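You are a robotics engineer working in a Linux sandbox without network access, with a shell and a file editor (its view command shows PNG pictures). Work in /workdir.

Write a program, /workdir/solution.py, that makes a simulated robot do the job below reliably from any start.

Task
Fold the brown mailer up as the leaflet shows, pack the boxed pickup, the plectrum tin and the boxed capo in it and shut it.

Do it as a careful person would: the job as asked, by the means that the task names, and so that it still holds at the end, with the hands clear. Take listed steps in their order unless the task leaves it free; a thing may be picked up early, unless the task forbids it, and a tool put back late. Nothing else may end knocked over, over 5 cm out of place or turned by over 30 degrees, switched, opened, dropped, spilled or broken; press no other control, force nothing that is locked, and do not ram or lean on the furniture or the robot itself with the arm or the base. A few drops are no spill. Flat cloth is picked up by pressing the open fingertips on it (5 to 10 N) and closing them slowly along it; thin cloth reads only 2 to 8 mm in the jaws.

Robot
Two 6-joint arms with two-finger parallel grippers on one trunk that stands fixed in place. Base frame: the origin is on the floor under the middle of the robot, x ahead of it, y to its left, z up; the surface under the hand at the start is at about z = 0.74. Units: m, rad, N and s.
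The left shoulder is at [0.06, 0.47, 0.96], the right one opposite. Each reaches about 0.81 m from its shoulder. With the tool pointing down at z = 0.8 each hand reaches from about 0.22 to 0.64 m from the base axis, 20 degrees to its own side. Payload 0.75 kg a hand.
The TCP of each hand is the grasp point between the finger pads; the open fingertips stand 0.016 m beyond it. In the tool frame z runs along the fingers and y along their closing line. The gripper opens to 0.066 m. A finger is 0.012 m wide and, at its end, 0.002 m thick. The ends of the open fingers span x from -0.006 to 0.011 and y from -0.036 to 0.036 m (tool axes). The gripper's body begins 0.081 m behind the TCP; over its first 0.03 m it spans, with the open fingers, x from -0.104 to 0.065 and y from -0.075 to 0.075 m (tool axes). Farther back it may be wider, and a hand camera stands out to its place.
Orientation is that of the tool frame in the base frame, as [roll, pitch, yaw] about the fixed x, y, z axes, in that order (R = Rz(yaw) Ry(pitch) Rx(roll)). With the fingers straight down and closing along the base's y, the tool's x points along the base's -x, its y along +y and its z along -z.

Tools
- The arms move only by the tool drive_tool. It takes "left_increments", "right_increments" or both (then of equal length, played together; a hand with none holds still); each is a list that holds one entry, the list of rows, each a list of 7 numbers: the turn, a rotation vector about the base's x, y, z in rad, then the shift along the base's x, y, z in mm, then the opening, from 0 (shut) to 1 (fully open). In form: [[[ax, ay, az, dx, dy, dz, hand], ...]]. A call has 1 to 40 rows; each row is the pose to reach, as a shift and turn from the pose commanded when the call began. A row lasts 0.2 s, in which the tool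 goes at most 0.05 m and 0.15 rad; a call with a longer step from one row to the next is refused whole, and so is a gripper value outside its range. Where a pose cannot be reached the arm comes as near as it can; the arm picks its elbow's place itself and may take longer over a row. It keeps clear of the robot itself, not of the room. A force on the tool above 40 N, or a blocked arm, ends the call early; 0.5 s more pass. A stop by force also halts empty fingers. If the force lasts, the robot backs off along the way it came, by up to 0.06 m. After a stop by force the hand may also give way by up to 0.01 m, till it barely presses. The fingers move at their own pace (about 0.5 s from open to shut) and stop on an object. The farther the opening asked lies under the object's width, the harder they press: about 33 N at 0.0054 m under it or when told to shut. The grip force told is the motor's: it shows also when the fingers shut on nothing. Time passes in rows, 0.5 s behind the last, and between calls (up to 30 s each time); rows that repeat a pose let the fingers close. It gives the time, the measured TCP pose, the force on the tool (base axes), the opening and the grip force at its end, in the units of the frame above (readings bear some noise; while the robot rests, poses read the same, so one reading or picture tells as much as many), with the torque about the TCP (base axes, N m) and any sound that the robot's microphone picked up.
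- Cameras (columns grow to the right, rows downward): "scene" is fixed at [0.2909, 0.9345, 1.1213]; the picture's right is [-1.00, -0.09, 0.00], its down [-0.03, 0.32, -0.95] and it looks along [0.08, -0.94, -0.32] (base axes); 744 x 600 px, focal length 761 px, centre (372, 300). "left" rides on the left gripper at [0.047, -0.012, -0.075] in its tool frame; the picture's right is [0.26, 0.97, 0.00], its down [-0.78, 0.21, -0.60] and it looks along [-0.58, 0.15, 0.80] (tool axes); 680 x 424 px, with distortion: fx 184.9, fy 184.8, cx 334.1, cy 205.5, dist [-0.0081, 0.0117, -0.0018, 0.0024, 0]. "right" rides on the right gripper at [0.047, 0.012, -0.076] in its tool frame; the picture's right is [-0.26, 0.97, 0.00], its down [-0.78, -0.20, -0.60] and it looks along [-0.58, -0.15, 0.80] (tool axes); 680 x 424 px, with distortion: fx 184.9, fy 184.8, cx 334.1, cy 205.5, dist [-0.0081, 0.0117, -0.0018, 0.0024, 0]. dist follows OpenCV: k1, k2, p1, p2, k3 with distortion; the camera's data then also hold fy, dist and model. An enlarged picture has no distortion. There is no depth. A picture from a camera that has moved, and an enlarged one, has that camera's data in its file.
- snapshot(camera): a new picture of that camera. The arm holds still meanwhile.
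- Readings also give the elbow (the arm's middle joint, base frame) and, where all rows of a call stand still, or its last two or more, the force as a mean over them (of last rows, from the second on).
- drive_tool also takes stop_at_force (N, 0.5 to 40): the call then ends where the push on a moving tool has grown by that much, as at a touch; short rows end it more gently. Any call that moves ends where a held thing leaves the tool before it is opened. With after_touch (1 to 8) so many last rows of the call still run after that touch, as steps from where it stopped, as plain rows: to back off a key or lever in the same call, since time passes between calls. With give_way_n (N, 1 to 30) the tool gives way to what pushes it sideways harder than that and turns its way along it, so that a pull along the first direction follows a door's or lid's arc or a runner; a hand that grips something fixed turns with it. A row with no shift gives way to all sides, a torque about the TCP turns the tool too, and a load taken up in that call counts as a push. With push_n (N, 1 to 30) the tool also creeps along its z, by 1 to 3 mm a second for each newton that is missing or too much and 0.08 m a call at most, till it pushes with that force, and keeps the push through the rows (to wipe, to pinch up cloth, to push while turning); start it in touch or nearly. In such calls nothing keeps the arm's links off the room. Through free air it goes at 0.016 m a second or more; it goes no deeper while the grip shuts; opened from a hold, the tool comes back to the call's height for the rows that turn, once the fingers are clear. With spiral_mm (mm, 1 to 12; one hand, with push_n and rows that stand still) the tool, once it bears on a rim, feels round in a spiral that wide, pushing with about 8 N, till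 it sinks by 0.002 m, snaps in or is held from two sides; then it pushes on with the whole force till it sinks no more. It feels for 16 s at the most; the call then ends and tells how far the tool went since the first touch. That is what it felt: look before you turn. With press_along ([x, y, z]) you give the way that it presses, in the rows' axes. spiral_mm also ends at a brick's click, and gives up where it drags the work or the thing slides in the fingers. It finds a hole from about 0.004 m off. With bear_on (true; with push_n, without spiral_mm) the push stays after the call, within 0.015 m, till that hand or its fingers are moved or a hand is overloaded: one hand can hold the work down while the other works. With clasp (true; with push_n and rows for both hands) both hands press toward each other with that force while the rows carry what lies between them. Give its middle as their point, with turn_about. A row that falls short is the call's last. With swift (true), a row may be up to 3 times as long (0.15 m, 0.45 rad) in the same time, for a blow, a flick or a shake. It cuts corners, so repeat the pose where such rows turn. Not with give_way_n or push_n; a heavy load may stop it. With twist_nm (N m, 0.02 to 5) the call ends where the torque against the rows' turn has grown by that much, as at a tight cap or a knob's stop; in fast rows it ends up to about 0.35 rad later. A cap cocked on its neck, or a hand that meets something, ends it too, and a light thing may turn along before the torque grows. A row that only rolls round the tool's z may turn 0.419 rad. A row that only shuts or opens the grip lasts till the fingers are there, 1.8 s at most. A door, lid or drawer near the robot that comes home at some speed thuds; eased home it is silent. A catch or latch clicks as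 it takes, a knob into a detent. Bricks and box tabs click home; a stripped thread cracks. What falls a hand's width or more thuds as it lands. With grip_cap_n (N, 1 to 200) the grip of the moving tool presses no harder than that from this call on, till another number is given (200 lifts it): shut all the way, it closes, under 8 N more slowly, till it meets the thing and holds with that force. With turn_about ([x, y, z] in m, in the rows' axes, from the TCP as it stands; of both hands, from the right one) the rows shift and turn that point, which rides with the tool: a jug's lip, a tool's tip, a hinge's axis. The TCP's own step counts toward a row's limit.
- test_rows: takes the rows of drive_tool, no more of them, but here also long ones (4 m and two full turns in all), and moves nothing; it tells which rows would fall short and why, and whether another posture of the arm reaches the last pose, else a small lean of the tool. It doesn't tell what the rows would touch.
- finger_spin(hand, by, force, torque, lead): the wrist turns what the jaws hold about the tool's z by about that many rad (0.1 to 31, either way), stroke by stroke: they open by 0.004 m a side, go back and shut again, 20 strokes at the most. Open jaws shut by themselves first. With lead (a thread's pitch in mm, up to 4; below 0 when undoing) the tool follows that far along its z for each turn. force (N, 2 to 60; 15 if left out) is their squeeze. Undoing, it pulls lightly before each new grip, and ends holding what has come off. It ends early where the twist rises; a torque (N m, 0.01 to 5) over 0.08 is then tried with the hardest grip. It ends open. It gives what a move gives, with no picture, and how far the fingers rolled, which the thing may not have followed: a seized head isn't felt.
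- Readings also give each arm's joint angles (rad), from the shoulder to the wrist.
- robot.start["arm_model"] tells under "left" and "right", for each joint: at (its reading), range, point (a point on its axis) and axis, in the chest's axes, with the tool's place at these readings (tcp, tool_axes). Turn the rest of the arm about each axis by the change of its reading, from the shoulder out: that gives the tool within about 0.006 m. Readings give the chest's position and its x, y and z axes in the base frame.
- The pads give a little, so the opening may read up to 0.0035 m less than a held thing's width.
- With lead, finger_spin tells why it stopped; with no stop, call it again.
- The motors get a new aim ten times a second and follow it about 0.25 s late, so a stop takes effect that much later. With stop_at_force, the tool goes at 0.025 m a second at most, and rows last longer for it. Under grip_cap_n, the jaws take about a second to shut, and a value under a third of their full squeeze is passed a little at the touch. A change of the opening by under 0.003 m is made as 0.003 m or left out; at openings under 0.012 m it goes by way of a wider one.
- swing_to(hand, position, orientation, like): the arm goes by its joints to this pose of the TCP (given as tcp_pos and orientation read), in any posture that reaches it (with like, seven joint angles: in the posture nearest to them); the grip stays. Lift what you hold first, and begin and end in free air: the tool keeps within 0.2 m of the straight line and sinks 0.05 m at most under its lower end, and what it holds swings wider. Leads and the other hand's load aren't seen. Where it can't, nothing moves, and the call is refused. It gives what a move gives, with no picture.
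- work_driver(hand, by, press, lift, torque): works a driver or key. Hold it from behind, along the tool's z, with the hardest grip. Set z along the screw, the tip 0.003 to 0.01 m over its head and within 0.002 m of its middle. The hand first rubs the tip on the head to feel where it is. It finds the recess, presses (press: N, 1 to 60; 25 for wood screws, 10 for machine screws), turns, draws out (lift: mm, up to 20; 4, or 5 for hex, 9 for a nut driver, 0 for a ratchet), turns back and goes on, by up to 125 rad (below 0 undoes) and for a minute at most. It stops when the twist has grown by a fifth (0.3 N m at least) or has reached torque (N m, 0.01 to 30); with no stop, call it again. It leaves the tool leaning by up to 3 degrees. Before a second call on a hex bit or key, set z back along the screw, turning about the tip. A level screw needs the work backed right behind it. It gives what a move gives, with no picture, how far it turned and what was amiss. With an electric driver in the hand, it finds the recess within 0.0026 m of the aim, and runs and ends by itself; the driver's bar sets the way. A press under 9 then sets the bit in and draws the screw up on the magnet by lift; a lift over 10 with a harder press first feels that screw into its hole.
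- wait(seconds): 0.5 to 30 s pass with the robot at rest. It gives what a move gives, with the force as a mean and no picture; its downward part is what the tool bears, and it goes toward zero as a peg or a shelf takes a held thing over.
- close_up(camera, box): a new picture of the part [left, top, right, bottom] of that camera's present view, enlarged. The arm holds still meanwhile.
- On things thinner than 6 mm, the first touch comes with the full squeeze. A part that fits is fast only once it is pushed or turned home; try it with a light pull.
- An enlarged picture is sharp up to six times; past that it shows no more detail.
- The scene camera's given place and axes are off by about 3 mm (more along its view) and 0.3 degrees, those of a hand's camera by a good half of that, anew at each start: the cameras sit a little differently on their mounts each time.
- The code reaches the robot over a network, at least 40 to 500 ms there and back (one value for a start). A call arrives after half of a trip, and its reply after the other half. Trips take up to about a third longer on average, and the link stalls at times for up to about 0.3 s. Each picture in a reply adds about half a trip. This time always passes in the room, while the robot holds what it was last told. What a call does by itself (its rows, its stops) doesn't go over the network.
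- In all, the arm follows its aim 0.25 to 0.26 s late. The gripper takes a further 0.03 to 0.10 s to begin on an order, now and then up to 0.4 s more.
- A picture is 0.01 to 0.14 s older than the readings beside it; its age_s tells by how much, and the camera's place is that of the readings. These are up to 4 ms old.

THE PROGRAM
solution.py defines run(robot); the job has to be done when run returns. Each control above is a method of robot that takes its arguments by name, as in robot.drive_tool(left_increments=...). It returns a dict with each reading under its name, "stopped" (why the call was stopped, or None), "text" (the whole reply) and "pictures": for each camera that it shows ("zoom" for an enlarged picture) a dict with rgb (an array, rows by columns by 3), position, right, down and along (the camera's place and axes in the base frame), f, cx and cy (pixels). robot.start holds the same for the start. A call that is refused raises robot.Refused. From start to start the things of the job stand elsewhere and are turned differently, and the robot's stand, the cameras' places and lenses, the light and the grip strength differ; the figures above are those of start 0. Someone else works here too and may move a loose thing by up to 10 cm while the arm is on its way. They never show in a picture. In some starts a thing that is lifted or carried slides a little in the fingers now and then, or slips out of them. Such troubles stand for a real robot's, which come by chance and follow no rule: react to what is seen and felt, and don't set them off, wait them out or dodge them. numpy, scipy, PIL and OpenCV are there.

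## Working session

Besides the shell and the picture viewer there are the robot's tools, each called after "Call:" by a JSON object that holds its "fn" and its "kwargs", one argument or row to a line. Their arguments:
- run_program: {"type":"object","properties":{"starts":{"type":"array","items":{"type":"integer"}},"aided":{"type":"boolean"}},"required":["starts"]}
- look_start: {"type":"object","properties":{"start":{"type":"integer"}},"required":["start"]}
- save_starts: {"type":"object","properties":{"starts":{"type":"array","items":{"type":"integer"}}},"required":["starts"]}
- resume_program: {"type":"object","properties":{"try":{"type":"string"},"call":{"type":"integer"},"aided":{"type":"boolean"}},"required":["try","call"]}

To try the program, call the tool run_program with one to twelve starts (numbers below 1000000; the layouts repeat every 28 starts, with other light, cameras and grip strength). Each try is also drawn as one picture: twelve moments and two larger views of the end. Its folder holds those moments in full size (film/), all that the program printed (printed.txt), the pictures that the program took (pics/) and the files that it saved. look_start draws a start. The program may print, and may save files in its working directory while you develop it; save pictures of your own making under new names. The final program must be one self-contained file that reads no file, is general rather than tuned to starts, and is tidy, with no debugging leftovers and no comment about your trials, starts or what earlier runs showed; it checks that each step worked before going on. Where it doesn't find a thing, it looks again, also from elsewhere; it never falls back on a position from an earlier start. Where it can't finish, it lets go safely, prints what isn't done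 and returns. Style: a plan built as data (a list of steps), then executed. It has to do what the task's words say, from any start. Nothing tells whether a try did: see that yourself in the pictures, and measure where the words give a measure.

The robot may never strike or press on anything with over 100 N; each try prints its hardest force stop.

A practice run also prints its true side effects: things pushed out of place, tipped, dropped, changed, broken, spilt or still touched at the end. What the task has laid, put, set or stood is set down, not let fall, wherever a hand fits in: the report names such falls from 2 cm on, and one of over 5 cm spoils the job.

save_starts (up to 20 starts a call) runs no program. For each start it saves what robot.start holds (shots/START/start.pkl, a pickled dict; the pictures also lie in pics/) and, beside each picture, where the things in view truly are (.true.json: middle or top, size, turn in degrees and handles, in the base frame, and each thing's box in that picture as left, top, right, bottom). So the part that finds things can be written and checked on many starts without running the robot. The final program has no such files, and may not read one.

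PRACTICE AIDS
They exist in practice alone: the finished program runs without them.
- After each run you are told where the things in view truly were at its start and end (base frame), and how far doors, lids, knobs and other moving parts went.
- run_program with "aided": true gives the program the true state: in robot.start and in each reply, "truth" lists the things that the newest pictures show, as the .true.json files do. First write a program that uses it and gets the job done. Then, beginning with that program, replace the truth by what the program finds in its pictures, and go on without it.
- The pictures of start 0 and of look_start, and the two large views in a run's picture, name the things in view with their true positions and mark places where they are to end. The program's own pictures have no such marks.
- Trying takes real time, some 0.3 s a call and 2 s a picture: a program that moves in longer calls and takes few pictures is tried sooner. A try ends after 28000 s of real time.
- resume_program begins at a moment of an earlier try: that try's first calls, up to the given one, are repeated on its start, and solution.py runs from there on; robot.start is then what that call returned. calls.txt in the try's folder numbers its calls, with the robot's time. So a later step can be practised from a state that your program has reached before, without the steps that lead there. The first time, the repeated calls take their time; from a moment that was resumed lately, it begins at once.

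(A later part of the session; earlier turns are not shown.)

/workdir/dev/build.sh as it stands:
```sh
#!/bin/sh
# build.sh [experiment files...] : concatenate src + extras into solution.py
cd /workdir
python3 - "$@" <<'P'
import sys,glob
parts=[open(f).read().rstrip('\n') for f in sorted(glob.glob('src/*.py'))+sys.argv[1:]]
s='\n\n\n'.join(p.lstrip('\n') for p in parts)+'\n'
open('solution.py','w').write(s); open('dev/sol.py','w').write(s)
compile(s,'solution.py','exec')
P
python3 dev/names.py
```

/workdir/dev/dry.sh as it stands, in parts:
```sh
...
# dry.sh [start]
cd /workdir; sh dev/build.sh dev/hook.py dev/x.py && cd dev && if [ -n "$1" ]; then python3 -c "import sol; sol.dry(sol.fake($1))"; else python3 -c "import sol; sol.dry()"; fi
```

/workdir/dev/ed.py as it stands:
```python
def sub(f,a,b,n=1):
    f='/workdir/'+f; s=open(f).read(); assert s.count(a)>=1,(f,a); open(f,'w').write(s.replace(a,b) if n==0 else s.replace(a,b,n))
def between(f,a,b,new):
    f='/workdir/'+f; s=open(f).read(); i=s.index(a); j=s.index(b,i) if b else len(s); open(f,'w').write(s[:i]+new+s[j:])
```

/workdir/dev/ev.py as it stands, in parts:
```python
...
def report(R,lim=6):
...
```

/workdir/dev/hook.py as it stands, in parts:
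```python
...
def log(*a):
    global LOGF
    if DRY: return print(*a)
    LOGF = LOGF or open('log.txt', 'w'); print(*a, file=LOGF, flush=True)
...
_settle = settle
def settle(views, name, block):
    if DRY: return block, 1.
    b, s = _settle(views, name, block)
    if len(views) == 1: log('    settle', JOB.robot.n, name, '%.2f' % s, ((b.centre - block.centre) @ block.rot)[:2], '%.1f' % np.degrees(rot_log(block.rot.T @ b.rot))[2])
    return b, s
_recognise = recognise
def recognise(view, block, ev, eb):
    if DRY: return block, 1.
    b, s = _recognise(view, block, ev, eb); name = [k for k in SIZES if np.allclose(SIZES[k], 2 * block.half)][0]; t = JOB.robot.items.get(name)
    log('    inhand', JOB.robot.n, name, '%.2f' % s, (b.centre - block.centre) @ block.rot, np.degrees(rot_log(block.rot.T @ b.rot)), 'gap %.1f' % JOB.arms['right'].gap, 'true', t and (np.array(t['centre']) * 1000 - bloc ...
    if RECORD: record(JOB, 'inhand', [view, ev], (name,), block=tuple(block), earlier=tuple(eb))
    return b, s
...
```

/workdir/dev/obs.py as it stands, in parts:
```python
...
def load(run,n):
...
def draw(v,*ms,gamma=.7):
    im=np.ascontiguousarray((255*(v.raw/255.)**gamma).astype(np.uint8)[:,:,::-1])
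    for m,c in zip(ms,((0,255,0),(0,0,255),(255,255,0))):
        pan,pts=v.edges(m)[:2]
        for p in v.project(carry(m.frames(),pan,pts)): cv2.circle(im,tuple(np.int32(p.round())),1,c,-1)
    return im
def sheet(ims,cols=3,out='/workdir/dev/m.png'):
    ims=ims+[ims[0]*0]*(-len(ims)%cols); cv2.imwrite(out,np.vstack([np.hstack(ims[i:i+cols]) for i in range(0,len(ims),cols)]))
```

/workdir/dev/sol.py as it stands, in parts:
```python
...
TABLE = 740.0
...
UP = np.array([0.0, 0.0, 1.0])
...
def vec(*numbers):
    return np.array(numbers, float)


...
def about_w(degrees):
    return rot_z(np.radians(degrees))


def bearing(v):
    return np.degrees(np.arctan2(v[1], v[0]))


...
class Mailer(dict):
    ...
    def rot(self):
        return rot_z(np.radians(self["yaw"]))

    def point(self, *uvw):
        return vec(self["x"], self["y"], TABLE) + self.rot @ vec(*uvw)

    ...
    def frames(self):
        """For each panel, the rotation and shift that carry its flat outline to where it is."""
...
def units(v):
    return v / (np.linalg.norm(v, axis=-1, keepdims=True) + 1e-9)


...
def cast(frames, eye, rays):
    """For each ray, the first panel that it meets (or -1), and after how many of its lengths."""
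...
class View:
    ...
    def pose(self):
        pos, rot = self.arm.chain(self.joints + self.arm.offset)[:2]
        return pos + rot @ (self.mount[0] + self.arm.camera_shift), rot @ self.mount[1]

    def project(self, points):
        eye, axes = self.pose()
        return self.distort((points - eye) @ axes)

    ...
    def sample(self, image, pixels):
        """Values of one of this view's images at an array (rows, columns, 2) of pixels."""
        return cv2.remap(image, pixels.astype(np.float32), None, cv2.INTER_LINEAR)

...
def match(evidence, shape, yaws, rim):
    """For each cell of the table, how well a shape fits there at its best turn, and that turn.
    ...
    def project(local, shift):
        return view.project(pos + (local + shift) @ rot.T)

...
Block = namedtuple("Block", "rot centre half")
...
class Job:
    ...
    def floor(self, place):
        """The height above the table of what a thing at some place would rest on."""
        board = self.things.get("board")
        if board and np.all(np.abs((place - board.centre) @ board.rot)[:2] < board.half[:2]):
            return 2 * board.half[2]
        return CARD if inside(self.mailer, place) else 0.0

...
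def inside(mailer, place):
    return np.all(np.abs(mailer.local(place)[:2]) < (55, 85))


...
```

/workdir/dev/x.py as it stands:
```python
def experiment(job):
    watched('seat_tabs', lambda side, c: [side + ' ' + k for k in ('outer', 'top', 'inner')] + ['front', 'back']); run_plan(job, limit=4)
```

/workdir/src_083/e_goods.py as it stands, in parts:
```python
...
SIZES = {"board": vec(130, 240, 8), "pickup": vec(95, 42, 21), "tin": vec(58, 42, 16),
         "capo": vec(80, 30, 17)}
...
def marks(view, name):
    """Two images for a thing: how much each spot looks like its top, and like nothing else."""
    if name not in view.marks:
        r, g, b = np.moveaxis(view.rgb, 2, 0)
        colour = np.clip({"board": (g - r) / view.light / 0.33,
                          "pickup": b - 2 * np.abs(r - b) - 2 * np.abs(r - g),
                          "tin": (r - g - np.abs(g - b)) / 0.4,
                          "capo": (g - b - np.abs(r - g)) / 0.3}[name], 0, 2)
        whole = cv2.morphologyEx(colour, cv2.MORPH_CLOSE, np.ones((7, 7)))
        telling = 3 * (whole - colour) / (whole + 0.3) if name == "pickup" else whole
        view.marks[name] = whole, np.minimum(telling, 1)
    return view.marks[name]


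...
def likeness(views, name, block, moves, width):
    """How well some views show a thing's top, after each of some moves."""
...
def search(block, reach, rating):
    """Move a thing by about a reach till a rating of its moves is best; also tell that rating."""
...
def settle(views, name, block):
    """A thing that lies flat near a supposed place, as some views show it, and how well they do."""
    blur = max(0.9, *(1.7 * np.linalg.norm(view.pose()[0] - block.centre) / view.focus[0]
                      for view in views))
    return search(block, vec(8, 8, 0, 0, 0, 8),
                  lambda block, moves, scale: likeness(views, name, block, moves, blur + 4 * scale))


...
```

Call:
{"fn": "run_program", "kwargs": {
  "starts": [85,86,88,89,90,93],
  "aided": true
}}

```text
start 85: the program ran to its end; ended at 2091 s after 568 calls; force stops 0; side effects: wj goods pickup was dropped, not set down; boxed pickup was let fall 9 cm into its place; picture: runs/086_start85/film.png
truly, at the start (base frame, m): brown mailer middle [0.308, 0.075, 0.741], turned -69.0 degrees; boxed pickup middle [0.411, -0.232, 0.758], turned -45.0 degrees; brown mailer inside top [0.312, 0.076, 0.743], turned -69.0 degrees; plectrum tin middle [0.351, -0.287, 0.756], turned -54.0 degrees; boxed capo middle [0.293, -0.34, 0.756], turned -43.0 degrees; order board middle [0.354, -0.284, 0.744], turned -48.0 degrees; brown mailer front wall middle [0.218, 0.04, 0.741], turned to 0.0 degrees (shut 90.0, open 0.0); brown mailer right inner wall middle [0.384, -0.122, 0.741], turned to 0.0 degrees (shut 90.0, open 0.0); brown mailer right outer wall middle [0.356, -0.05, 0.741], turned to 0.0 degrees (shut 90.0, open 0.0); brown mailer right front ear middle [0.263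, -0.074, 0.741], turned to -0.0 degrees (shut 90.0, open 0.0); brown mailer back wall middle [0.399, 0.11, 0.741], turned to -0.0 degrees (shut 90.0, open 0.0); brown mailer right wall top middle [0.37, -0.086, 0.741], turned to 0.0 degrees (shut 90.0, open 0.0); brown mailer right back ear middle [0.442, -0.005, 0.741], turned to 0.0 degrees (shut 90.0, open 0.0); brown mailer left front ear middle [0.175, 0.155, 0.741], turned to -0.0 degrees (shut 90.0, open 0.0); brown mailer left outer wall middle [0.26, 0.2, 0.741], turned to 0.0 degrees (shut 90.0, open 0.0); brown mailer left back ear middle [0.354, 0.224, 0.741], turned to 0.0 degrees (shut 90.0, open 0.0)
truly, at the end (base frame, m): brown mailer middle [0.347, 0.008, 0.741], turned -90.0 degrees; boxed pickup middle [0.341, -0.128, 0.75], turned 1.0 degrees; plectrum tin middle [0.363, -0.301, 0.756], turned -53.0 degrees; boxed capo middle [0.305, -0.352, 0.756], turned -43.0 degrees
truly, parts that move: brown mailer front wall turns from 90 (shut) to 0 (open) degrees: 0 at the start, 0 to 89.6 on the way, 89.2 at the end; brown mailer right inner wall turns from 90 (shut) to 0 (open) degrees: 0 at the start, 0 to 109.5 on the way, 98 at the end; brown mailer right outer wall turns from 90 (shut) to 0 (open) degrees: 0 at the start, -0.3 to 90.3 on the way, 89.7 at the end; brown mailer right front ear turns from 90 (shut) to 0 (open) degrees: -0 at the start, -0 to 151.1 on the way, 89.6 at the end; brown mailer back wall turns from 90 (shut) to 0 (open) degrees: -0 at the start, -0 to 159.8 on the way, 89.2 at the end; brown mailer right wall top turns from 90 (shut) to 0 (open) degrees: 0 at the start, 0 to 81.7 on the way, 81.3 at the end; brown mailer right back ear turns from 90 (shut) to 0 (open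) degrees: 0 at the start, -70.5 to 137 on the way, 89.6 at the end; brown mailer left front ear turns from 90 (shut) to 0 (open) degrees: -0 at the start, -0 to 140.5 on the way, 89.6 at the end
pack the pickup: the mailer is no longer where it was
pack the pickup: test drop wall
pack the pickup: the pickup is no longer where it was
pack the pickup: the pickup is no longer where it was
pack the pickup: the pickup is no longer where it was
* gave up: pack the pickup {'lay the blank square': 2, 'pack the pickup': 5} x=347 y=8 front=89 RI=98 RO=90 RFE=90 back=89 RT=81 RBE=90 LFE=90 LO=90 LBE=90 LT=80 LI=99

start 86: the program ran to its end; ended at 2693 s after 739 calls; force stops 0; side effects: wj goods capo was dropped, not set down; boxed capo was let fall 6 cm into its place; picture: runs/086_start86/film.png
truly, at the start (base frame, m): brown mailer middle [0.307, 0.152, 0.741], turned -79.0 degrees; boxed pickup middle [0.437, -0.263, 0.758], turned -101.0 degrees; brown mailer inside top [0.311, 0.153, 0.743], turned -79.0 degrees; plectrum tin middle [0.358, -0.243, 0.756], turned -110.0 degrees; boxed capo middle [0.282, -0.224, 0.756], turned -99.0 degrees; order board middle [0.362, -0.244, 0.744], turned -104.0 degrees; brown mailer right inner wall middle [0.345, -0.055, 0.741], turned to 0.0 degrees (shut 90.0, open 0.0); brown mailer right wall top middle [0.338, -0.018, 0.741], turned to 0.0 degrees (shut 90.0, open 0.0); brown mailer right outer wall middle [0.331, 0.021, 0.741], turned to 0.0 degrees (shut 90.0, open 0.0); brown mailer front wall middle [0.212, 0.135, 0.741], turned to 0.0 degrees (shut 90.0, open 0.0); brown mailer right front ear middle [0.235, 0.014, 0.741], turned to -0.0 degrees (shut 90.0, open 0.0); brown mailer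 right back ear middle [0.423, 0.049, 0.741], turned to 0.0 degrees (shut 90.0, open 0.0); brown mailer back wall middle [0.402, 0.17, 0.741], turned to -0.0 degrees (shut 90.0, open 0.0); brown mailer left front ear middle [0.19, 0.255, 0.741], turned to -0.0 degrees (shut 90.0, open 0.0); brown mailer left outer wall middle [0.282, 0.284, 0.741], turned to 0.0 degrees (shut 90.0, open 0.0); brown mailer left back ear middle [0.378, 0.29, 0.741], turned to 0.0 degrees (shut 90.0, open 0.0)
truly, at the end (base frame, m): 
truly, parts that move: brown mailer right inner wall turns from 90 (shut) to 0 (open) degrees: 0 at the start, -0.6 to 110.7 on the way, 98.2 at the end; brown mailer right wall top turns from 90 (shut) to 0 (open) degrees: 0 at the start, -0.6 to 81.5 on the way, 81.2 at the end; brown mailer right outer wall turns from 90 (shut) to 0 (open) degrees: 0 at the start, 0 to 90.3 on the way, 89.7 at the end; brown mailer front wall turns from 90 (shut) to 0 (open) degrees: 0 at the start, 0 to 89.8 on the way, 89.3 at the end; brown mailer right front ear turns from 90 (shut) to 0 (open) degrees: -0 at the start, -0 to 152.9 on the way, 89.6 at the end; brown mailer right back ear turns from 90 (shut) to 0 (open) degrees: 0 at the start, -58.5 to 134 on the way, 89.6 at the end; brown mailer back wall turns from 90 (shut) to 0 (open) degrees: -0 at the start, -0 to 156.1 on the way, 91.1 at the end; brown mailer left front ear turns from 90 (shut) to 0 (open) degrees: -0 at the start, -0 to 144.9 on the way, 89.5 at the end
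pack the pickup: test drop raised
pack the tin: test drop wall
pack the capo: test drop above
* DONE {'lay the blank square': 2, 'pack the pickup': 2, 'pack the tin': 3, 'pack the capo': 2, 'bend the tuck flap': 2} x=372 y=94 RI=98 RT=81 RO=90 front=89 RFE=90 RBE=90 back=91 LFE=90 LO=90 LBE=90 LT=88 LI=91 lid=91 LW=98 RW=98 tuck=88

start 88: the program ran to its end; ended at 1986 s after 568 calls; force stops 0; side effects: wj goods pickup was dropped, not set down; boxed pickup was let fall 9 cm into its place; picture: runs/086_start88/film.png
truly, at the start (base frame, m): brown mailer middle [0.324, 0.123, 0.741], turned -124.0 degrees; boxed pickup middle [0.44, -0.233, 0.758], turned -86.0 degrees; brown mailer inside top [0.327, 0.121, 0.743], turned -124.0 degrees; plectrum tin middle [0.358, -0.234, 0.756], turned -95.0 degrees; boxed capo middle [0.28, -0.235, 0.756], turned -84.0 degrees; brown mailer back wall middle [0.404, 0.068, 0.741], turned to -0.0 degrees (shut 90.0, open 0.0); brown mailer right back ear middle [0.334, -0.032, 0.741], turned to 0.0 degrees (shut 90.0, open 0.0); brown mailer right outer wall middle [0.248, 0.012, 0.741], turned to 0.0 degrees (shut 90.0, open 0.0); brown mailer right wall top middle [0.226, -0.02, 0.741], turned to 0.0 degrees (shut 90.0, open 0.0); brown mailer lid middle [0.483, 0.015, 0.741], turned to -0.0 degrees (shut 90.0, open 0.0); brown mailer front wall middle [0.244, 0.178, 0.741], turned to 0.0 degrees (shut 90.0, open 0.0); brown mailer right lid wing middle [0.419, -0.079, 0.741], turned to 0.0 degrees (shut 90.0, open 0.0); brown mailer left back ear middle [0.472, 0.171, 0.741], turned to 0.0 degrees (shut 90.0, open 0.0); brown mailer right front ear middle [0.176, 0.076, 0.741], turned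 to -0.0 degrees (shut 90.0, open 0.0); order board middle [0.362, -0.234, 0.744], turned -89.0 degrees; brown mailer right inner wall middle [0.205, -0.051, 0.741], turned to 0.0 degrees (shut 90.0, open 0.0)
truly, at the end (base frame, m): brown mailer middle [0.337, 0.013, 0.741], turned -90.0 degrees; boxed pickup middle [0.327, -0.124, 0.75], turned 178.0 degrees; brown mailer inside top [0.341, 0.013, 0.743], turned -90.0 degrees; plectrum tin middle [0.358, -0.234, 0.756], turned -95.0 degrees; boxed capo middle [0.28, -0.235, 0.756], turned -84.0 degrees
truly, parts that move: brown mailer back wall turns from 90 (shut) to 0 (open) degrees: -0 at the start, -0 to 151.6 on the way, 89.3 at the end; brown mailer right back ear turns from 90 (shut) to 0 (open) degrees: 0 at the start, -42.6 to 134.9 on the way, 89.5 at the end; brown mailer right outer wall turns from 90 (shut) to 0 (open) degrees: 0 at the start, 0 to 90.3 on the way, 89.7 at the end; brown mailer right wall top turns from 90 (shut) to 0 (open) degrees: 0 at the start, 0 to 86.3 on the way, 81.9 at the end; brown mailer lid turns from 90 (shut) to 0 (open) degrees: -0 at the start, -0.5 to 15.7 on the way, 2.3 at the end; brown mailer front wall turns from 90 (shut) to 0 (open) degrees: 0 at the start, 0 to 92 on the way, 89.3 at the end; brown mailer right lid wing turns from 90 (shut) to 0 (open) degrees: 0 at the start, -0.8 to 3.9 on the way, 1.3 at the end; brown mailer left back ear turns from 90 (shut) to 0 (open) degrees: 0 at the start, -42.7 to 133.5 on the way, 89.6 at the end
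pack the pickup: test drop outer
pack the pickup: the pickup is no longer where it was
pack the pickup: the pickup is no longer where it was
pack the pickup: the pickup is no longer where it was
pack the pickup: the pickup is no longer where it was
* gave up: pack the pickup {'lay the blank square': 3, 'pack the pickup': 5} x=337 y=13 back=89 RBE=90 RO=90 RT=82 lid=2 front=89 LBE=90 RFE=90 RI=97 LFE=90 LO=90 LT=81 LI=98

start 89: the program ran to its end; ended at 2273 s after 703 calls; force stops 0; side effects: wj goods pickup was dropped, not set down; boxed pickup was let fall 7 cm into its place; picture: runs/086_start89/film.png
truly, at the start (base frame, m): brown mailer middle [0.316, 0.123, 0.741], turned -107.0 degrees; boxed pickup middle [0.503, -0.248, 0.758], turned -96.0 degrees; brown mailer inside top [0.319, 0.122, 0.743], turned -107.0 degrees; plectrum tin middle [0.422, -0.235, 0.756], turned -105.0 degrees; boxed capo middle [0.345, -0.222, 0.756], turned -94.0 degrees; brown mailer back wall middle [0.409, 0.096, 0.741], turned to -0.0 degrees (shut 90.0, open 0.0); brown mailer front wall middle [0.223, 0.151, 0.741], turned to 0.0 degrees (shut 90.0, open 0.0); brown mailer right outer wall middle [0.277, -0.005, 0.741], turned to 0.0 degrees (shut 90.0, open 0.0); brown mailer right back ear middle [0.372, -0.021, 0.741], turned to 0.0 degrees (shut 90.0, open 0.0); brown mailer left outer wall middle [0.354, 0.252, 0.741], turned to 0.0 degrees (shut 90.0, open 0.0); brown mailer left back ear middle [0.442, 0.213, 0.741], turned to 0.0 degrees (shut 90.0, open 0.0); brown mailer lid middle [0.5, 0.068, 0.741], turned to -0.0 degrees (shut 90.0, open 0.0); brown mailer right wall top middle [0.266, -0.042, 0.741], turned to 0.0 degrees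 (shut 90.0, open 0.0); brown mailer right front ear middle [0.189, 0.033, 0.741], turned to -0.0 degrees (shut 90.0, open 0.0); order board middle [0.426, -0.236, 0.744], turned -99.0 degrees; brown mailer left front ear middle [0.259, 0.268, 0.741], turned to -0.0 degrees (shut 90.0, open 0.0)
truly, at the end (base frame, m): brown mailer middle [0.345, -0.035, 0.741], turned -91.0 degrees; boxed pickup middle [0.342, -0.082, 0.753], turned -5.0 degrees; brown mailer inside top [0.349, -0.035, 0.743], turned -91.0 degrees; plectrum tin middle [0.418, -0.253, 0.756], turned -106.0 degrees; boxed capo middle [0.342, -0.24, 0.756], turned -95.0 degrees
truly, parts that move: brown mailer back wall turns from 90 (shut) to 0 (open) degrees: -0 at the start, -0 to 159.9 on the way, 89.7 at the end; brown mailer front wall turns from 90 (shut) to 0 (open) degrees: 0 at the start, 0 to 89.7 on the way, 89.7 at the end; brown mailer right outer wall turns from 90 (shut) to 0 (open) degrees: 0 at the start, 0 to 90.3 on the way, 89.7 at the end; brown mailer right back ear turns from 90 (shut) to 0 (open) degrees: 0 at the start, -70.7 to 130.7 on the way, 89.6 at the end; brown mailer left outer wall turns from 90 (shut) to 0 (open) degrees: 0 at the start, 0 to 90.3 on the way, 89.7 at the end; brown mailer left back ear turns from 90 (shut) to 0 (open) degrees: 0 at the start, -70.7 to 135.1 on the way, 89.6 at the end; brown mailer lid turns from 90 (shut) to 0 (open) degrees: -0 at the start, -0.2 to 15.2 on the way, 1.6 at the end; brown mailer right wall top turns from 90 (shut) to 0 (open) degrees: 0 at the start, -0.1 to 81.1 on the way, 80.4 at the end
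pack the pickup: test drop inner
* gave up: pack the pickup {'lay the blank square': 2, 'pack the pickup': 5} x=345 y=-35 back=90 front=90 RO=90 RBE=90 LO=90 LBE=90 lid=2 RT=81 RFE=90 LFE=90 LT=80 LI=99 RI=100

start 90: the program ran to its end; ended at 2347 s after 718 calls; force stops 0; side effects: wj order board was pushed out of place; wj goods pickup was dropped, not set down; boxed pickup was let fall 7 cm into its place; boxed capo was let fall 3 cm into its place; picture: runs/086_start90/film.png
truly, at the start (base frame, m): brown mailer middle [0.335, 0.203, 0.741], turned -53.0 degrees; boxed pickup middle [0.345, -0.115, 0.758], turned 79.0 degrees; brown mailer inside top [0.338, 0.205, 0.743], turned -53.0 degrees; plectrum tin middle [0.425, -0.135, 0.756], turned 70.0 degrees; boxed capo middle [0.501, -0.153, 0.756], turned 81.0 degrees; brown mailer front wall middle [0.258, 0.144, 0.741], turned to 0.0 degrees (shut 90.0, open 0.0); brown mailer right front ear middle [0.332, 0.047, 0.741], turned to -0.0 degrees (shut 90.0, open 0.0); brown mailer right outer wall middle [0.416, 0.096, 0.741], turned to 0.0 degrees (shut 90.0, open 0.0); brown mailer back wall middle [0.412, 0.261, 0.741], turned to -0.0 degrees (shut 90.0, open 0.0); brown mailer left front ear middle [0.184, 0.243, 0.741], turned to -0.0 degrees (shut 90.0, open 0.0); brown mailer left outer wall middle [0.254, 0.31, 0.741], turned to 0.0 degrees (shut 90.0, open 0.0); brown mailer right wall top middle [0.439, 0.065, 0.741], turned to 0.0 degrees (shut 90.0, open 0.0); brown mailer right back ear middle [0.485, 0.163, 0.741], turned to 0.0 degrees (shut 90.0, open 0.0); order board middle [0.421, -0.134, 0.744], turned 76.0 degrees; brown mailer left back ear middle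 [0.337, 0.358, 0.741], turned to 0.0 degrees (shut 90.0, open 0.0); brown mailer left wall top middle [0.23, 0.341, 0.741], turned to 0.0 degrees (shut 90.0, open 0.0)
truly, at the end (base frame, m): brown mailer middle [0.357, 0.012, 0.741], turned -90.0 degrees; boxed pickup middle [0.356, -0.034, 0.753], turned -179.0 degrees; brown mailer inside top [0.361, 0.012, 0.743], turned -90.0 degrees; plectrum tin middle [0.359, 0.062, 0.751], turned -2.0 degrees; boxed capo middle [0.422, -0.363, 0.755], turned 166.0 degrees
truly, parts that move: brown mailer front wall turns from 90 (shut) to 0 (open) degrees: 0 at the start, 0 to 89.9 on the way, 89.5 at the end; brown mailer right front ear turns from 90 (shut) to 0 (open) degrees: -0 at the start, -0 to 144.4 on the way, 89.5 at the end; brown mailer right outer wall turns from 90 (shut) to 0 (open) degrees: 0 at the start, -0.1 to 90.3 on the way, 89.6 at the end; brown mailer back wall turns from 90 (shut) to 0 (open) degrees: -0 at the start, -0 to 152.2 on the way, 89.6 at the end; brown mailer left front ear turns from 90 (shut) to 0 (open) degrees: -0 at the start, -0 to 129.7 on the way, 89.6 at the end; brown mailer left outer wall turns from 90 (shut) to 0 (open) degrees: 0 at the start, 0 to 90.3 on the way, 89.7 at the end; brown mailer right wall top turns from 90 (shut) to 0 (open) degrees: 0 at the start, -0.3 to 84.2 on the way, 83.8 at the end; brown mailer right back ear turns from 90 (shut) to 0 (open) degrees: 0 at the start, -44.9 to 137.4 on the way, 89.5 at the end
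pack the pickup: test drop above
pack the pickup: the mailer is no longer where it was
pack the tin: test drop raised
pack the capo: test drop carry
pack the capo: the capo is no longer where it was
pack the capo: the capo is no longer where it was
pack the capo: the capo is no longer where it was
pack the capo: the capo is no longer where it was
* gave up: pack the capo {'lay the blank square': 2, 'pack the pickup': 3, 'pack the tin': 3, 'pack the capo': 5} x=357 y=12 front=90 RFE=90 RO=90 back=90 LFE=90 LO=90 RT=84 RBE=90 LBE=90 LT=81 LI=99 lid=2 RI=96

start 93: the program ran to its end; ended at 2330 s after 685 calls; force stops 0; side effects: wj order board was pushed out of place; plectrum tin was let fall 4 cm into its place; picture: runs/086_start93/film.png
truly, at the start (base frame, m): brown mailer middle [0.285, 0.149, 0.741], turned -71.0 degrees; boxed pickup middle [0.357, -0.312, 0.758], turned 158.0 degrees; brown mailer inside top [0.289, 0.15, 0.743], turned -71.0 degrees; plectrum tin middle [0.392, -0.238, 0.756], turned 149.0 degrees; boxed capo middle [0.424, -0.167, 0.756], turned 160.0 degrees; order board middle [0.39, -0.242, 0.744], turned 155.0 degrees; brown mailer right outer wall middle [0.328, 0.022, 0.741], turned to 0.0 degrees (shut 90.0, open 0.0); brown mailer front wall middle [0.193, 0.118, 0.741], turned to 0.0 degrees (shut 90.0, open 0.0); brown mailer right front ear middle [0.233, 0.002, 0.741], turned to -0.0 degrees (shut 90.0, open 0.0); brown mailer right wall top middle [0.34, -0.015, 0.741], turned to 0.0 degrees (shut 90.0, open 0.0); brown mailer right inner wall middle [0.352, -0.052, 0.741], turned to 0.0 degrees (shut 90.0, open 0.0); brown mailer right back ear middle [0.415, 0.063, 0.741], turned to 0.0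 degrees (shut 90.0, open 0.0); brown mailer back wall middle [0.377, 0.18, 0.741], turned to -0.0 degrees (shut 90.0, open 0.0); brown mailer left front ear middle [0.155, 0.234, 0.741], turned to -0.0 degrees (shut 90.0, open 0.0); brown mailer left outer wall middle [0.242, 0.276, 0.741], turned to 0.0 degrees (shut 90.0, open 0.0); brown mailer left back ear middle [0.337, 0.295, 0.741], turned to 0.0 degrees (shut 90.0, open 0.0)
truly, at the end (base frame, m): brown mailer middle [0.342, 0.012, 0.741], turned -90.0 degrees; boxed pickup middle [0.342, -0.037, 0.753], turned -2.0 degrees; brown mailer inside top [0.346, 0.012, 0.743], turned -90.0 degrees; plectrum tin middle [0.326, -0.145, 0.761], turned -176.0 degrees; boxed capo middle [0.397, -0.227, 0.756], turned 160.0 degrees
truly, parts that move: brown mailer right outer wall turns from 90 (shut) to 0 (open) degrees: 0 at the start, 0 to 90.3 on the way, 89.7 at the end; brown mailer front wall turns from 90 (shut) to 0 (open) degrees: 0 at the start, 0 to 90.9 on the way, 89.5 at the end; brown mailer right front ear turns from 90 (shut) to 0 (open) degrees: -0 at the start, -0 to 143.5 on the way, 89.6 at the end; brown mailer right wall top turns from 90 (shut) to 0 (open) degrees: 0 at the start, 0 to 81.6 on the way, 81.4 at the end; brown mailer right inner wall turns from 90 (shut) to 0 (open) degrees: 0 at the start, 0 to 110.4 on the way, 98 at the end; brown mailer right back ear turns from 90 (shut) to 0 (open) degrees: 0 at the start, -49.3 to 135.1 on the way, 89.6 at the end; brown mailer back wall turns from 90 (shut) to 0 (open) degrees: -0 at the start, -0 to 153.4 on the way, 89.5 at the end; brown mailer left front ear turns from 90 (shut) to 0 (open) degrees: -0 at the start, -0 to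 135.9 on the way, 89.6 at the end
pack the pickup: test drop carry
pack the pickup: the pickup is no longer where it was
pack the pickup: the pickup is no longer where it was
pack the tin: test drop low
pack the tin: the tin is no longer where it was
pack the tin: the tin is no longer where it was
pack the tin: the tin is no longer where it was
* gave up: pack the tin {'pack the pickup': 4, 'pack the tin': 5} x=342 y=12 RO=90 front=90 RFE=90 RT=81 RI=98 RBE=90 back=90 LFE=90 LO=90 LBE=90 LT=80 lid=2 LI=99
```

```bash
cd /workdir
for s in 85 86 88 89 90 93; do echo "--- $s"; grep -v -E '^     \. |^        T' runs/086_start$s/log.txt | sed -n '/pack the pickup/,/tuck flap/p' | grep -v -E '^  look|^== CP' | sed -e 's/ board \[[^]]*\] [-0-9]* e[0-9]*//' -e 's/ q345.*//' -e 's/  */ /g' -e 's/\. / /g' | cut -c1-130 | awk '/DROP/{p=1} p' | head -$([ $s = 86 -o $s = 90 ] && echo 26 || echo 9); done
```

```text
--- 85
 DROP wall [ -14 -102 96.] -> [ -4 -135 10.] yaw 1 tilt 180 True
 goods 471 v10 tin [ 360 -299] 127 e4 capo [ 303 -351] 137 e2 pickup [ 360 -170] 8 e46
 471 right 1 at [ 14 -179 6.] lean 16 az -172 close -82
 settle 473 pickup 0.11 [ 13.3 -11.5] 16.2
 goods 510 v10 tin [ 360 -299] 126 e4 capo [ 303 -351] 137 e2 pickup [ 360 -170] 8 e46
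 510 right 1 at [ 15 -180 6.] lean 16 az -172 close -82
 settle 513 pickup 0.13 [ 10.9 -13.4] 22.5
 goods 550 v10 tin [ 359 -299] 129 e5 capo [ 303 -350] 137 e3 pickup [ 360 -170] 8 e46
 550 right 3 at [ 13 -180 6.] lean 16 az -172 close -82
--- 86
 DROP raised [ -19 -150 96.] -> [ -15 -151 10.] yaw 3 tilt 0 True
 goods 417 v2 tin [ 351 -258] 71 e3 capo [ 276 -238] 83 e3 pickup [ 327 -142] 1 e3
 417 right 5 at [ -26 -151 6.] lean 5 az -179 close -89
 settle 419 pickup 0.78 [ 1 -0.2] 1.7
 inhand 423 pickup 0.90 [ 1.5 0.3 -0.1] [ 0 -0.6 -0.5] gap 41.6 true [ 3.5 -1.6 -1 ]
 goods 438 v2 pickup [350 -40] 1 e3
 goods 443 v2 tin [ 351 -258] 71 e2 capo [ 275 -240] 82 e3
 443 right -3 at [ -2 -273 14.] lean 16 az -111 close -21
 settle 446 tin 0.86 [ 0.4 -0.9] -0.8
 inhand 451 tin 0.90 [ 0.4 0.9 -2.7] [0 3.8 0.4] gap 41.3 true [ 3.2 -0.6 -1.2]
 DROP wall [-16 -98 96.] -> [ 6 -147 8.] yaw 173 tilt 180 True
 goods 472 v2 capo [ 274 -240] 82 e4 tin [ 350 -134] 174 e6
 472 right 15 at [-10 -95 42.] lean 25 az -180 close 90
 487 right 15 at [-10 -95 42.] lean 25 az 180 close 90
 502 right 15 at [-10 -95 42.] lean 25 az 180 close 90
 goods 522 v2 capo [ 277 -239] 79 e3 tin [ 354 -148] -0 e3
 522 right 4 at [ 6 -158 6.] lean 16 az -180 close -90
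 settle 524 tin 0.84 [ 0.8 -0.8] -0.1
 inhand 528 tin 0.60 [ 1 0.2 -1.8] [-0 -1 -0.3] gap 41.3 true [ 2.8 0.2 -0.4]
 goods 542 v2 tin [343 57] -1 e6
 goods 547 v2 capo [ 276 -240] 82 e2
 547 right 2 at [ -68 -247 14.] lean 16 az 82 close 172
 settle 549 capo 0.85 [0.5 0.7] -0.4
 inhand 553 capo 0.62 [ 0.4 0.2 -0.2] [0 0.3 0.9] gap 29.0 true [-1.4 1.3 0.5]
 DROP above [-4 0 94.] -> [ 4 -1 11.] yaw 0 tilt 0 True
 goods 589 v6 capo [345 10] 1 e4
--- 88
 DROP outer [ -15 -102 96.] -> [ -16 -132 10.] yaw 178 tilt 180 True
 goods 432 v8 tin [ 363 -233] 85 e5 capo [ 285 -235] 96 e5 pickup [ 366 -221] 87 e105
 432 right 2 at [ 23 -237 14.] lean 16 az -93 close -3
 settle 435 pickup 0.45 [12.2 -0.4] 2.1
 goods 471 v10 tin [ 363 -233] 88 e5 capo [ 285 -232] 97 e6 pickup [ 366 -221] 87 e105
 471 right 3 at [ 22 -237 14.] lean 16 az -93 close -3
 settle 474 pickup 0.47 [12 -0.1] 2.2
 goods 511 v10 tin [ 364 -233] 85 e6 capo [ 286 -234] 95 e6 pickup [ 366 -221] 87 e105
 511 right 3 at [ 22 -238 14.] lean 16 az -93 close -3
--- 89
 DROP inner [-10 -79 96.] -> [ -1 -49 13.] yaw -3 tilt 180 True
 goods 458 v10 tin [ 419 -248] 76 e5 capo [ 343 -236] 86 e5
 458 right 15 at [-10 -95 42.] lean 25 az -180 close 90
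 473 right 15 at [-20 -95 42.] lean 15 az 180 close -90
 488 right 14 at [-10 -95 42.] lean 25 az 180 close 90
 goods 528 v10 tin [ 419 -248] 75 e5 capo [ 343 -237] 80 e3
 528 right 15 at [-10 -95 42.] lean 25 az -180 close 90
 543 right 15 at [-10 -95 42.] lean 25 az 180 close 90
 559 right 15 at [-10 -95 42.] lean 25 az -180 close 90
--- 90
 DROP above [ -8 -55 96.] -> [ 2 -51 13.] yaw -179 tilt 0 True
 goods 442 v6 tin [ 390 -261] 68 e6 capo [ 465 -279] 82 e7 pickup [341 -45] -1 e7
 442 right -2 at [-10 -53 8.] lean 20 az 142 close -92
 settle 445 pickup 0.82 [0.6 0.3] 1.0
 goods 475 v6 tin [ 387 -261] 70 e8 capo [ 463 -280] 82 e9 pickup [348 -18] 8 e9
 475 right 5 at [ -7 -30 8.] lean 17 az 159 close -88
 settle 478 pickup 0.84 [ 2 -1.3] -2.6
 478 right 7 at [ -5 -31 8.] lean 18 az 156 close -91
 settle 481 pickup 0.84 [ 0.3 -0.1] -0.1
 inhand 485 pickup 0.87 [1.4 0.9 0.6] [-0 -1.5 -0.6] gap 42.9 true [7.5 2 1.2]
 goods 499 v2 pickup [354 -34] 7 e7
 goods 504 v2 tin [ 387 -261] 71 e8 capo [ 464 -280] 81 e8
 504 right 2 at [ 6 -277 14.] lean 16 az -115 close -25
 settle 507 tin 0.85 [0.9 0.8] -1.3
 inhand 512 tin 0.89 [ 3.1 0.2 -0 ] [0 1.5 0.5] gap 41.1 true [9.4 1.5 1.9]
 DROP raised [ -23 -150 96.] -> [ -10 -131 8.] yaw 36 tilt 180 True
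 goods 538 v4 capo [ 463 -280] 81 e8 tin [ 349 -127] 39 e8
 538 right 15 at [-10 -95 42.] lean 25 az -180 close 90
 553 right 14 at [-10 -95 42.] lean 25 az 180 close 90
 568 right 15 at [-20 -95 42.] lean 15 az -180 close -90
 goods 588 v2 capo [ 464 -280] 82 e7 tin [ 350 -155] 4 e7
 588 right 7 at [ -3 -165 6.] lean 16 az -175 close -85
 settle 591 tin 0.85 [0.4 0.7] 0.8
 inhand 595 tin 0.65 [-1.3 -1.8 -3.7] [-0 2.6 -2.4] gap 41.4 true [ 4.8 1.5 -2.4]
 goods 610 v2 tin [351 59] -2 e9
 goods 615 v2 capo [ 462 -281] 82 e8
--- 93
 DROP carry [ -20 -301 42.] -> [ -28 -316 26.] yaw -175 tilt 18 True
 goods 416 v2 tin [ 374 -297] 149 e9 capo [ 404 -227] 160 e7 pickup [ 296 -318] 3 e8
 416 right 1 at [ -41 -326 14.] lean 16 az 3 close 93
 settle 419 pickup 0.53 [11.6 -1.5] -2.4
 goods 436 v2 tin [ 374 -297] 150 e9 capo [ 406 -226] 162 e9 pickup [ 306 -319] 4 e17
 436 right 4 at [ -36 -324 6.] lean 16 az 4 close 94
 settle 439 pickup 0.43 [12.5 -3.8] -6.0
 goods 455 v2 tin [ 373 -297] 148 e8 capo [ 404 -227] 161 e7 pickup [ 308 -318] -0 e11
 455 right 2 at [ -27 -325 14.] lean 16 az 1 close 91
```

```bash
cd /workdir/dev && cat > /tmp/v.py <<'P'
import sys; sys.path.insert(0,'/workdir/dev')
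from obs import *
ims=[]
for r,n,name in (('85',471,'pickup'),('88',432,'pickup'),('89',458,'pickup'),('90',-1,'capo'),('93',416,'pickup'),('93',-1,'tin')):
    r='086_start'+r
    if n<0: n=[int(f[-8:-4]) for f in sorted(glob.glob(f'/workdir/runs/{r}/obs_*.pkl')) if pickle.load(open(f,'rb'))['kind']=='goods'][-1]
    d=load(r,n); t=d['items'][name]; c=np.array(t['centre'])*1000+vec(d['gauge']['x'],d['gauge']['y'],0); print(r,n,name,c,t['yaw'],t['tilt'],len(d['V']))
    V=sorted(d['V'],key=lambda v:np.linalg.norm(v.pose()[0]-c)-200*v.sample(v.free,v.project(c[None])[None])[0,0])[:2]
    for v in V:
        p=v.project(c[None])[0]; ims.append(cv2.resize(cv2.getRectSubPix(draw(v),(130,100),(float(p[0]),float(p[1]))),None,fx=2,fy=2))
sheet(ims,4)
P
python3 /tmp/v.py; grep -v -E '^     \. |^        T' ../runs/086_start86/log.txt | sed -n '/DROP above/,/tuck flap/p' | cut -c1-100
```

```text
086_start85 471 pickup [ 337.1 -127.5  750. ] 1.0 180 10
086_start88 432 pickup [ 334.3 -124.4  750. ] 178.0 180 8
086_start89 458 pickup [341.2 -39.9 753. ] -3.0 180 10
086_start90 700 capo [ 414.8 -366.4  755. ] 166.0 90 2
086_start93 416 pickup [ 306.4 -320.6  766. ] -175.0 18 2
086_start93 667 tin [ 332.4 -146.6  761. ] -176.0 90 6
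  DROP above [-4.  0. 94.] -> [ 4. -1. 11.] yaw 0 tilt 0 True
  look 574 v5 a0.62 front=90 back=90 lid=0 tuck=-3 LFE=90 LBE=90 LW=-0 LO=90 LT=90 LI=90 RFE=90 RBE=
== CP 574 before pack the capo x2 t=1976
  goods 589 v6 board [ 356 -260] 76 e2 capo [345  10] 1 e4
    589 right 1 at [-2.  1.  8.] lean 16 az -177 close -88 q345 [-0.3  1.1 -1.9]
    settle 592 capo 0.85 [1.  0.5] -2.3
    inhand 595 capo 0.67 [ 1.9  0.  -2.2] [ 0.  -2.2 -0.3] gap 29.4 true [ 4.2 -1.6 -0.4]
  look 604 v3 a0.66 x=345 y=10 yaw=-0 moved [2 1 0]
  goods 609 v2 capo [342   7] 176 e4
== CP 609 before bend the tuck flap x1 t=2097
```

View /workdir/dev/m.png

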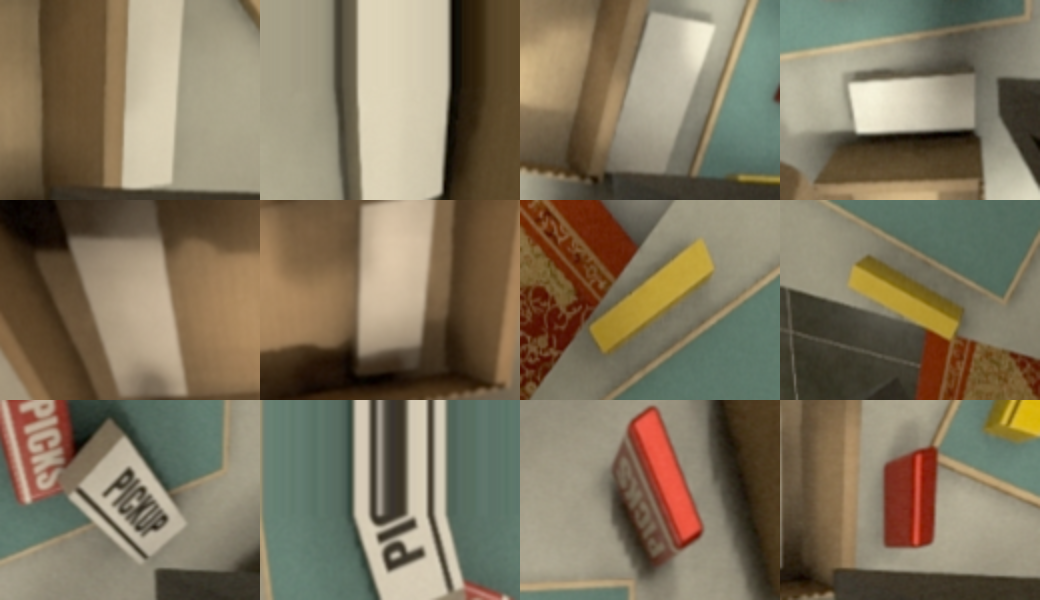

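```bash
cd /workdir
grep -n "^def match" -A18 src/c_vision.py; grep -n "class View" -A50 src/c_vision.py | grep -n -E "def |light|white" 
```

```text
343:def match(evidence, shape, yaws, rim):
344-    """For each cell of the table, how well a shape fits there at its best turn, and that turn.
345-
346-    The shape tells which points of its own plane lie inside it.
347-    """
348-    cells, scores = np.stack(np.mgrid[-85:86, -85:86], axis=-1) * 4.0, []
349-    for yaw in yaws:
350-        inside = np.float32(shape(cells @ about_w(yaw)[:2, :2]))
351-        pattern = 2 * inside - cv2.dilate(inside, np.ones((rim, rim), np.uint8))
352-        scores.append(cv2.filter2D(np.float32(evidence), -1, pattern / inside.sum(),
353-                                   borderType=cv2.BORDER_CONSTANT))
354-    return np.max(scores, axis=0), np.array(yaws, float)[np.argmax(scores, axis=0)]
355-
356-
357-def find_blank(views):
358-    """The place of the flat blank on the table, roughly, and the share of it that was seen."""
359-    def shape(points):
360-        cells = np.float32((points + CHART_ORIGIN)[..., ::-1])
361-        return cv2.remap(np.float32(CHART >= 0), cells, None, cv2.INTER_NEAREST)
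4:64-    def __init__(self, picture, arm, hidden=()):
19:79-        if arm.white is None:
20:80-            arm.white = self.table_colour()
21:81-        self.rgb /= arm.white
22:82-        self.light = self.rgb.mean(axis=2)
23:83-        self.tint = (self.rgb[..., 0] - self.rgb[..., 2]) / self.light / 3
24:84-        self.usable = self.free * (self.light > 0.14)
28:88-    def table_colour(self):
32:92-        light = rgb.sum(axis=1)
33:93-        rgb = rgb[(rgb[:, 1] - rgb[:, 0] < 0.05 * light) & (light > 0.6 * np.median(light))]
37:97-    def imagined(self, q, hidden=()):
44:104-    def hide(self, spheres):
```

```bash
cd /workdir/dev && python3 - <<'P'
from ed import *
sub('src/e_goods.py','''                          "pickup": b - 2 * np.abs(r - b) - 2 * np.abs(r - g),
''','''                          "pickup": white, "plain pickup": 1.5 * white,
''')
sub('src/e_goods.py','''        colour = np.clip({"board"''','''        white = b - 2 * np.abs(r - b) - 2 * np.abs(r - g)
        colour = np.clip({"board"''')
sub('src/e_goods.py','/ 0.3}[name], 0, 2)','/ 0.3}[name], 0, 2.5)')
sub('src/e_goods.py','''def recognise(''','''def find_fallen(views, name, place, floor):
    """A thing that has fallen near a place, on any face and perhaps aslant, and how well it shows."""
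    found, half = [], SIZES[name] / 2
    moves = np.random.default_rng(0).uniform(-1, 1, (6000, 6)) * vec(55, 55, 0, 0, 0, 90)
    for look, half in itertools.product({name, name.replace("pickup", "plain pickup")},
                                        (half, half[[0, 2, 1]])):
        block = Block(np.eye(3), vec(*place[:2], TABLE + 4 + half[2]), half)
        scores = likeness(views, look, block, moves, 6)
        for _ in range(4):
            move = moves[scores.argmax()]
            centre = block.centre + move[:3] + UP * (floor(block.centre + move[:3]) - 4)
            flat, score = settle(views, look, Block(about_w(move[5]), centre, half))
            aslant, better = settle(views, look, flat, vec(5, 5, 5, 8, 8, 4))
            found += [(flat, score), (aslant, better - 0.07)]
            scores[np.linalg.norm((moves - move) * vec(1, 1, 0, 0, 0, 0.5), axis=1) < 14] = -1
    return max(found, key=lambda option: option[1])


def recognise(''')
sub('src/e_goods.py','def settle(views, name, block):','def settle(views, name, block, reach=(8, 8, 0, 0, 0, 8)):')
sub('src/e_goods.py','search(block, vec(8, 8, 0, 0, 0, 8),','search(block, vec(*reach),')
sub('dev/hook.py','def settle(views, name, block):','def settle(views, name, block, *a):')
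sub('dev/hook.py','_settle(views, name, block)','_settle(views, name, block, *a)')
P
cat > evf.py <<'P'
from obs import *
import re,sol
from multiprocessing import Pool
cv2.setNumThreads(1)
def cases():
    for r in sorted(glob.glob('/workdir/runs/086_*')):
        name=None; drop=None
        for l in open(r+'/log.txt'):
            m=re.search(r'before pack the (\w+)',l)
            if m and m[1]!=name: name=m[1]; drop=None
            m=re.search(r'DROP \w+ \[([^]]*)\]',l)
            if m: drop=np.array(m[1].split(),float); k=0
            m=re.match(r'  goods (\d+)',l)
            if m and drop is not None and k<2: k+=1; yield r.split('/')[-1],int(m[1]),name,drop
def one(a):
    r,n,name,drop=a; d=load(r,n); t=d['items'][name]; c=np.array(t['centre'])*1000+vec(d['gauge']['x'],d['gauge']['y'],0); m=d['prior']
    if name not in d['fresh']: return ''
    place=m.point(*drop)
    if np.linalg.norm((place-c)[:2])>70: place=c+vec(20,-20,0)
    def shown(v):
        P=place*vec(1,1,0)+vec(0,0,760)+np.array([(x,y,0) for x in (-30,0,30) for y in (-35,0,35)]); s=P-v.pose()[0]
        return -(v.sample(v.free,v.project(P)[None])[0]*(cast(m.frames(),v.pose()[0],s)[1]>.97)*units(s)[:,2]**2).sum()
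    V=sorted(d['V'],key=shown)[:2]; B=Block(*d['things']['board'])
    fl=lambda p: 8 if np.all(np.abs((p-B.centre)@B.rot)[:2]<B.half[:2]) else 3*inside(m,p)
    t0=time.time(); b,s=find_fallen(V,name,place,fl)
    return '%s %d %s tilt %d: %.2f err %s yaw %.0f tilt %.0f half %s vis %.1f %.0fs'%(r[-2:],n,name,t['tilt'],s,(b.centre-c).round(),(bearing(b.rot[:,0])-t['yaw']+90)%180-90,np.degrees(np.arccos(min(b.rot[2,2],1))),b.half[1],-shown(V[1]),time.time()-t0)
if __name__=='__main__':
    with Pool(2) as p: print('\n'.join(filter(None,p.map(one,list(cases()),1))))
P
cd .. && sh dev/build.sh dev/hook.py dev/x.py && cd dev && python3 evf.py
```

```text
85 471 pickup tilt 180: 0.87 err [-8.  8. 11.] yaw -0 tilt 0 half 10.5 vis 4.1 5s
85 510 pickup tilt 180: 0.90 err [0. 3. 0.] yaw 1 tilt 0 half 21.0 vis 5.5 4s
86 417 pickup tilt 0: 0.89 err [3. 1. 0.] yaw -2 tilt 0 half 21.0 vis 2.5 5s
86 438 pickup tilt 0: 0.92 err [3. 2. 0.] yaw 1 tilt 0 half 21.0 vis 5.1 3s
86 472 tin tilt 180: 0.89 err [-0.  0.  0.] yaw 2 tilt 0 half 21.0 vis 2.7 2s
86 522 tin tilt 180: 0.92 err [2. 1. 0.] yaw 1 tilt 0 half 21.0 vis 3.1 2s
86 589 capo tilt 0: 0.89 err [1. 0. 0.] yaw 2 tilt 0 half 15.0 vis 7.8 2s
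86 609 capo tilt 0: 0.85 err [ 0. -1.  0.] yaw -2 tilt 0 half 15.0 vis 7.6 2s
88 432 pickup tilt 180: 0.89 err [-2.  1.  0.] yaw -0 tilt 0 half 21.0 vis 5.4 3s
88 471 pickup tilt 180: 0.86 err [-3.  0.  0.] yaw 1 tilt 0 half 21.0 vis 5.4 3s
89 458 pickup tilt 180: 0.81 err [8. 2. 3.] yaw -2 tilt 20 half 21.0 vis 5.0 3s
90 442 pickup tilt 0: 0.90 err [1. 1. 0.] yaw -2 tilt 0 half 21.0 vis 8.0 4s
90 475 pickup tilt 0: 0.92 err [-2.  2.  0.] yaw 2 tilt 0 half 21.0 vis 7.5 3s
90 538 tin tilt 180: 0.90 err [1. 0. 0.] yaw 2 tilt 0 half 21.0 vis 4.2 2s
90 588 tin tilt 180: 0.92 err [1. 2. 0.] yaw 0 tilt 0 half 21.0 vis 5.3 2s
90 640 capo tilt 90: 0.86 err [1. 3. 0.] yaw -0 tilt 0 half 8.5 vis 3.9 2s
90 660 capo tilt 90: 0.92 err [0. 2. 0.] yaw 0 tilt 0 half 8.5 vis 7.8 2s
93 416 pickup tilt 18: 0.79 err [-2.  3. -6.] yaw -1 tilt 15 half 21.0 vis 4.9 3s
93 436 pickup tilt 18: 0.84 err [ 1.  2. -8.] yaw -1 tilt 0 half 21.0 vis 7.9 3s
93 522 tin tilt 90: 0.85 err [1. 3. 0.] yaw -1 tilt 0 half 8.0 vis 3.6 2s
93 591 tin tilt 90: 0.92 err [-1.  2.  0.] yaw 0 tilt 0 half 8.0 vis 8.6 2s
```

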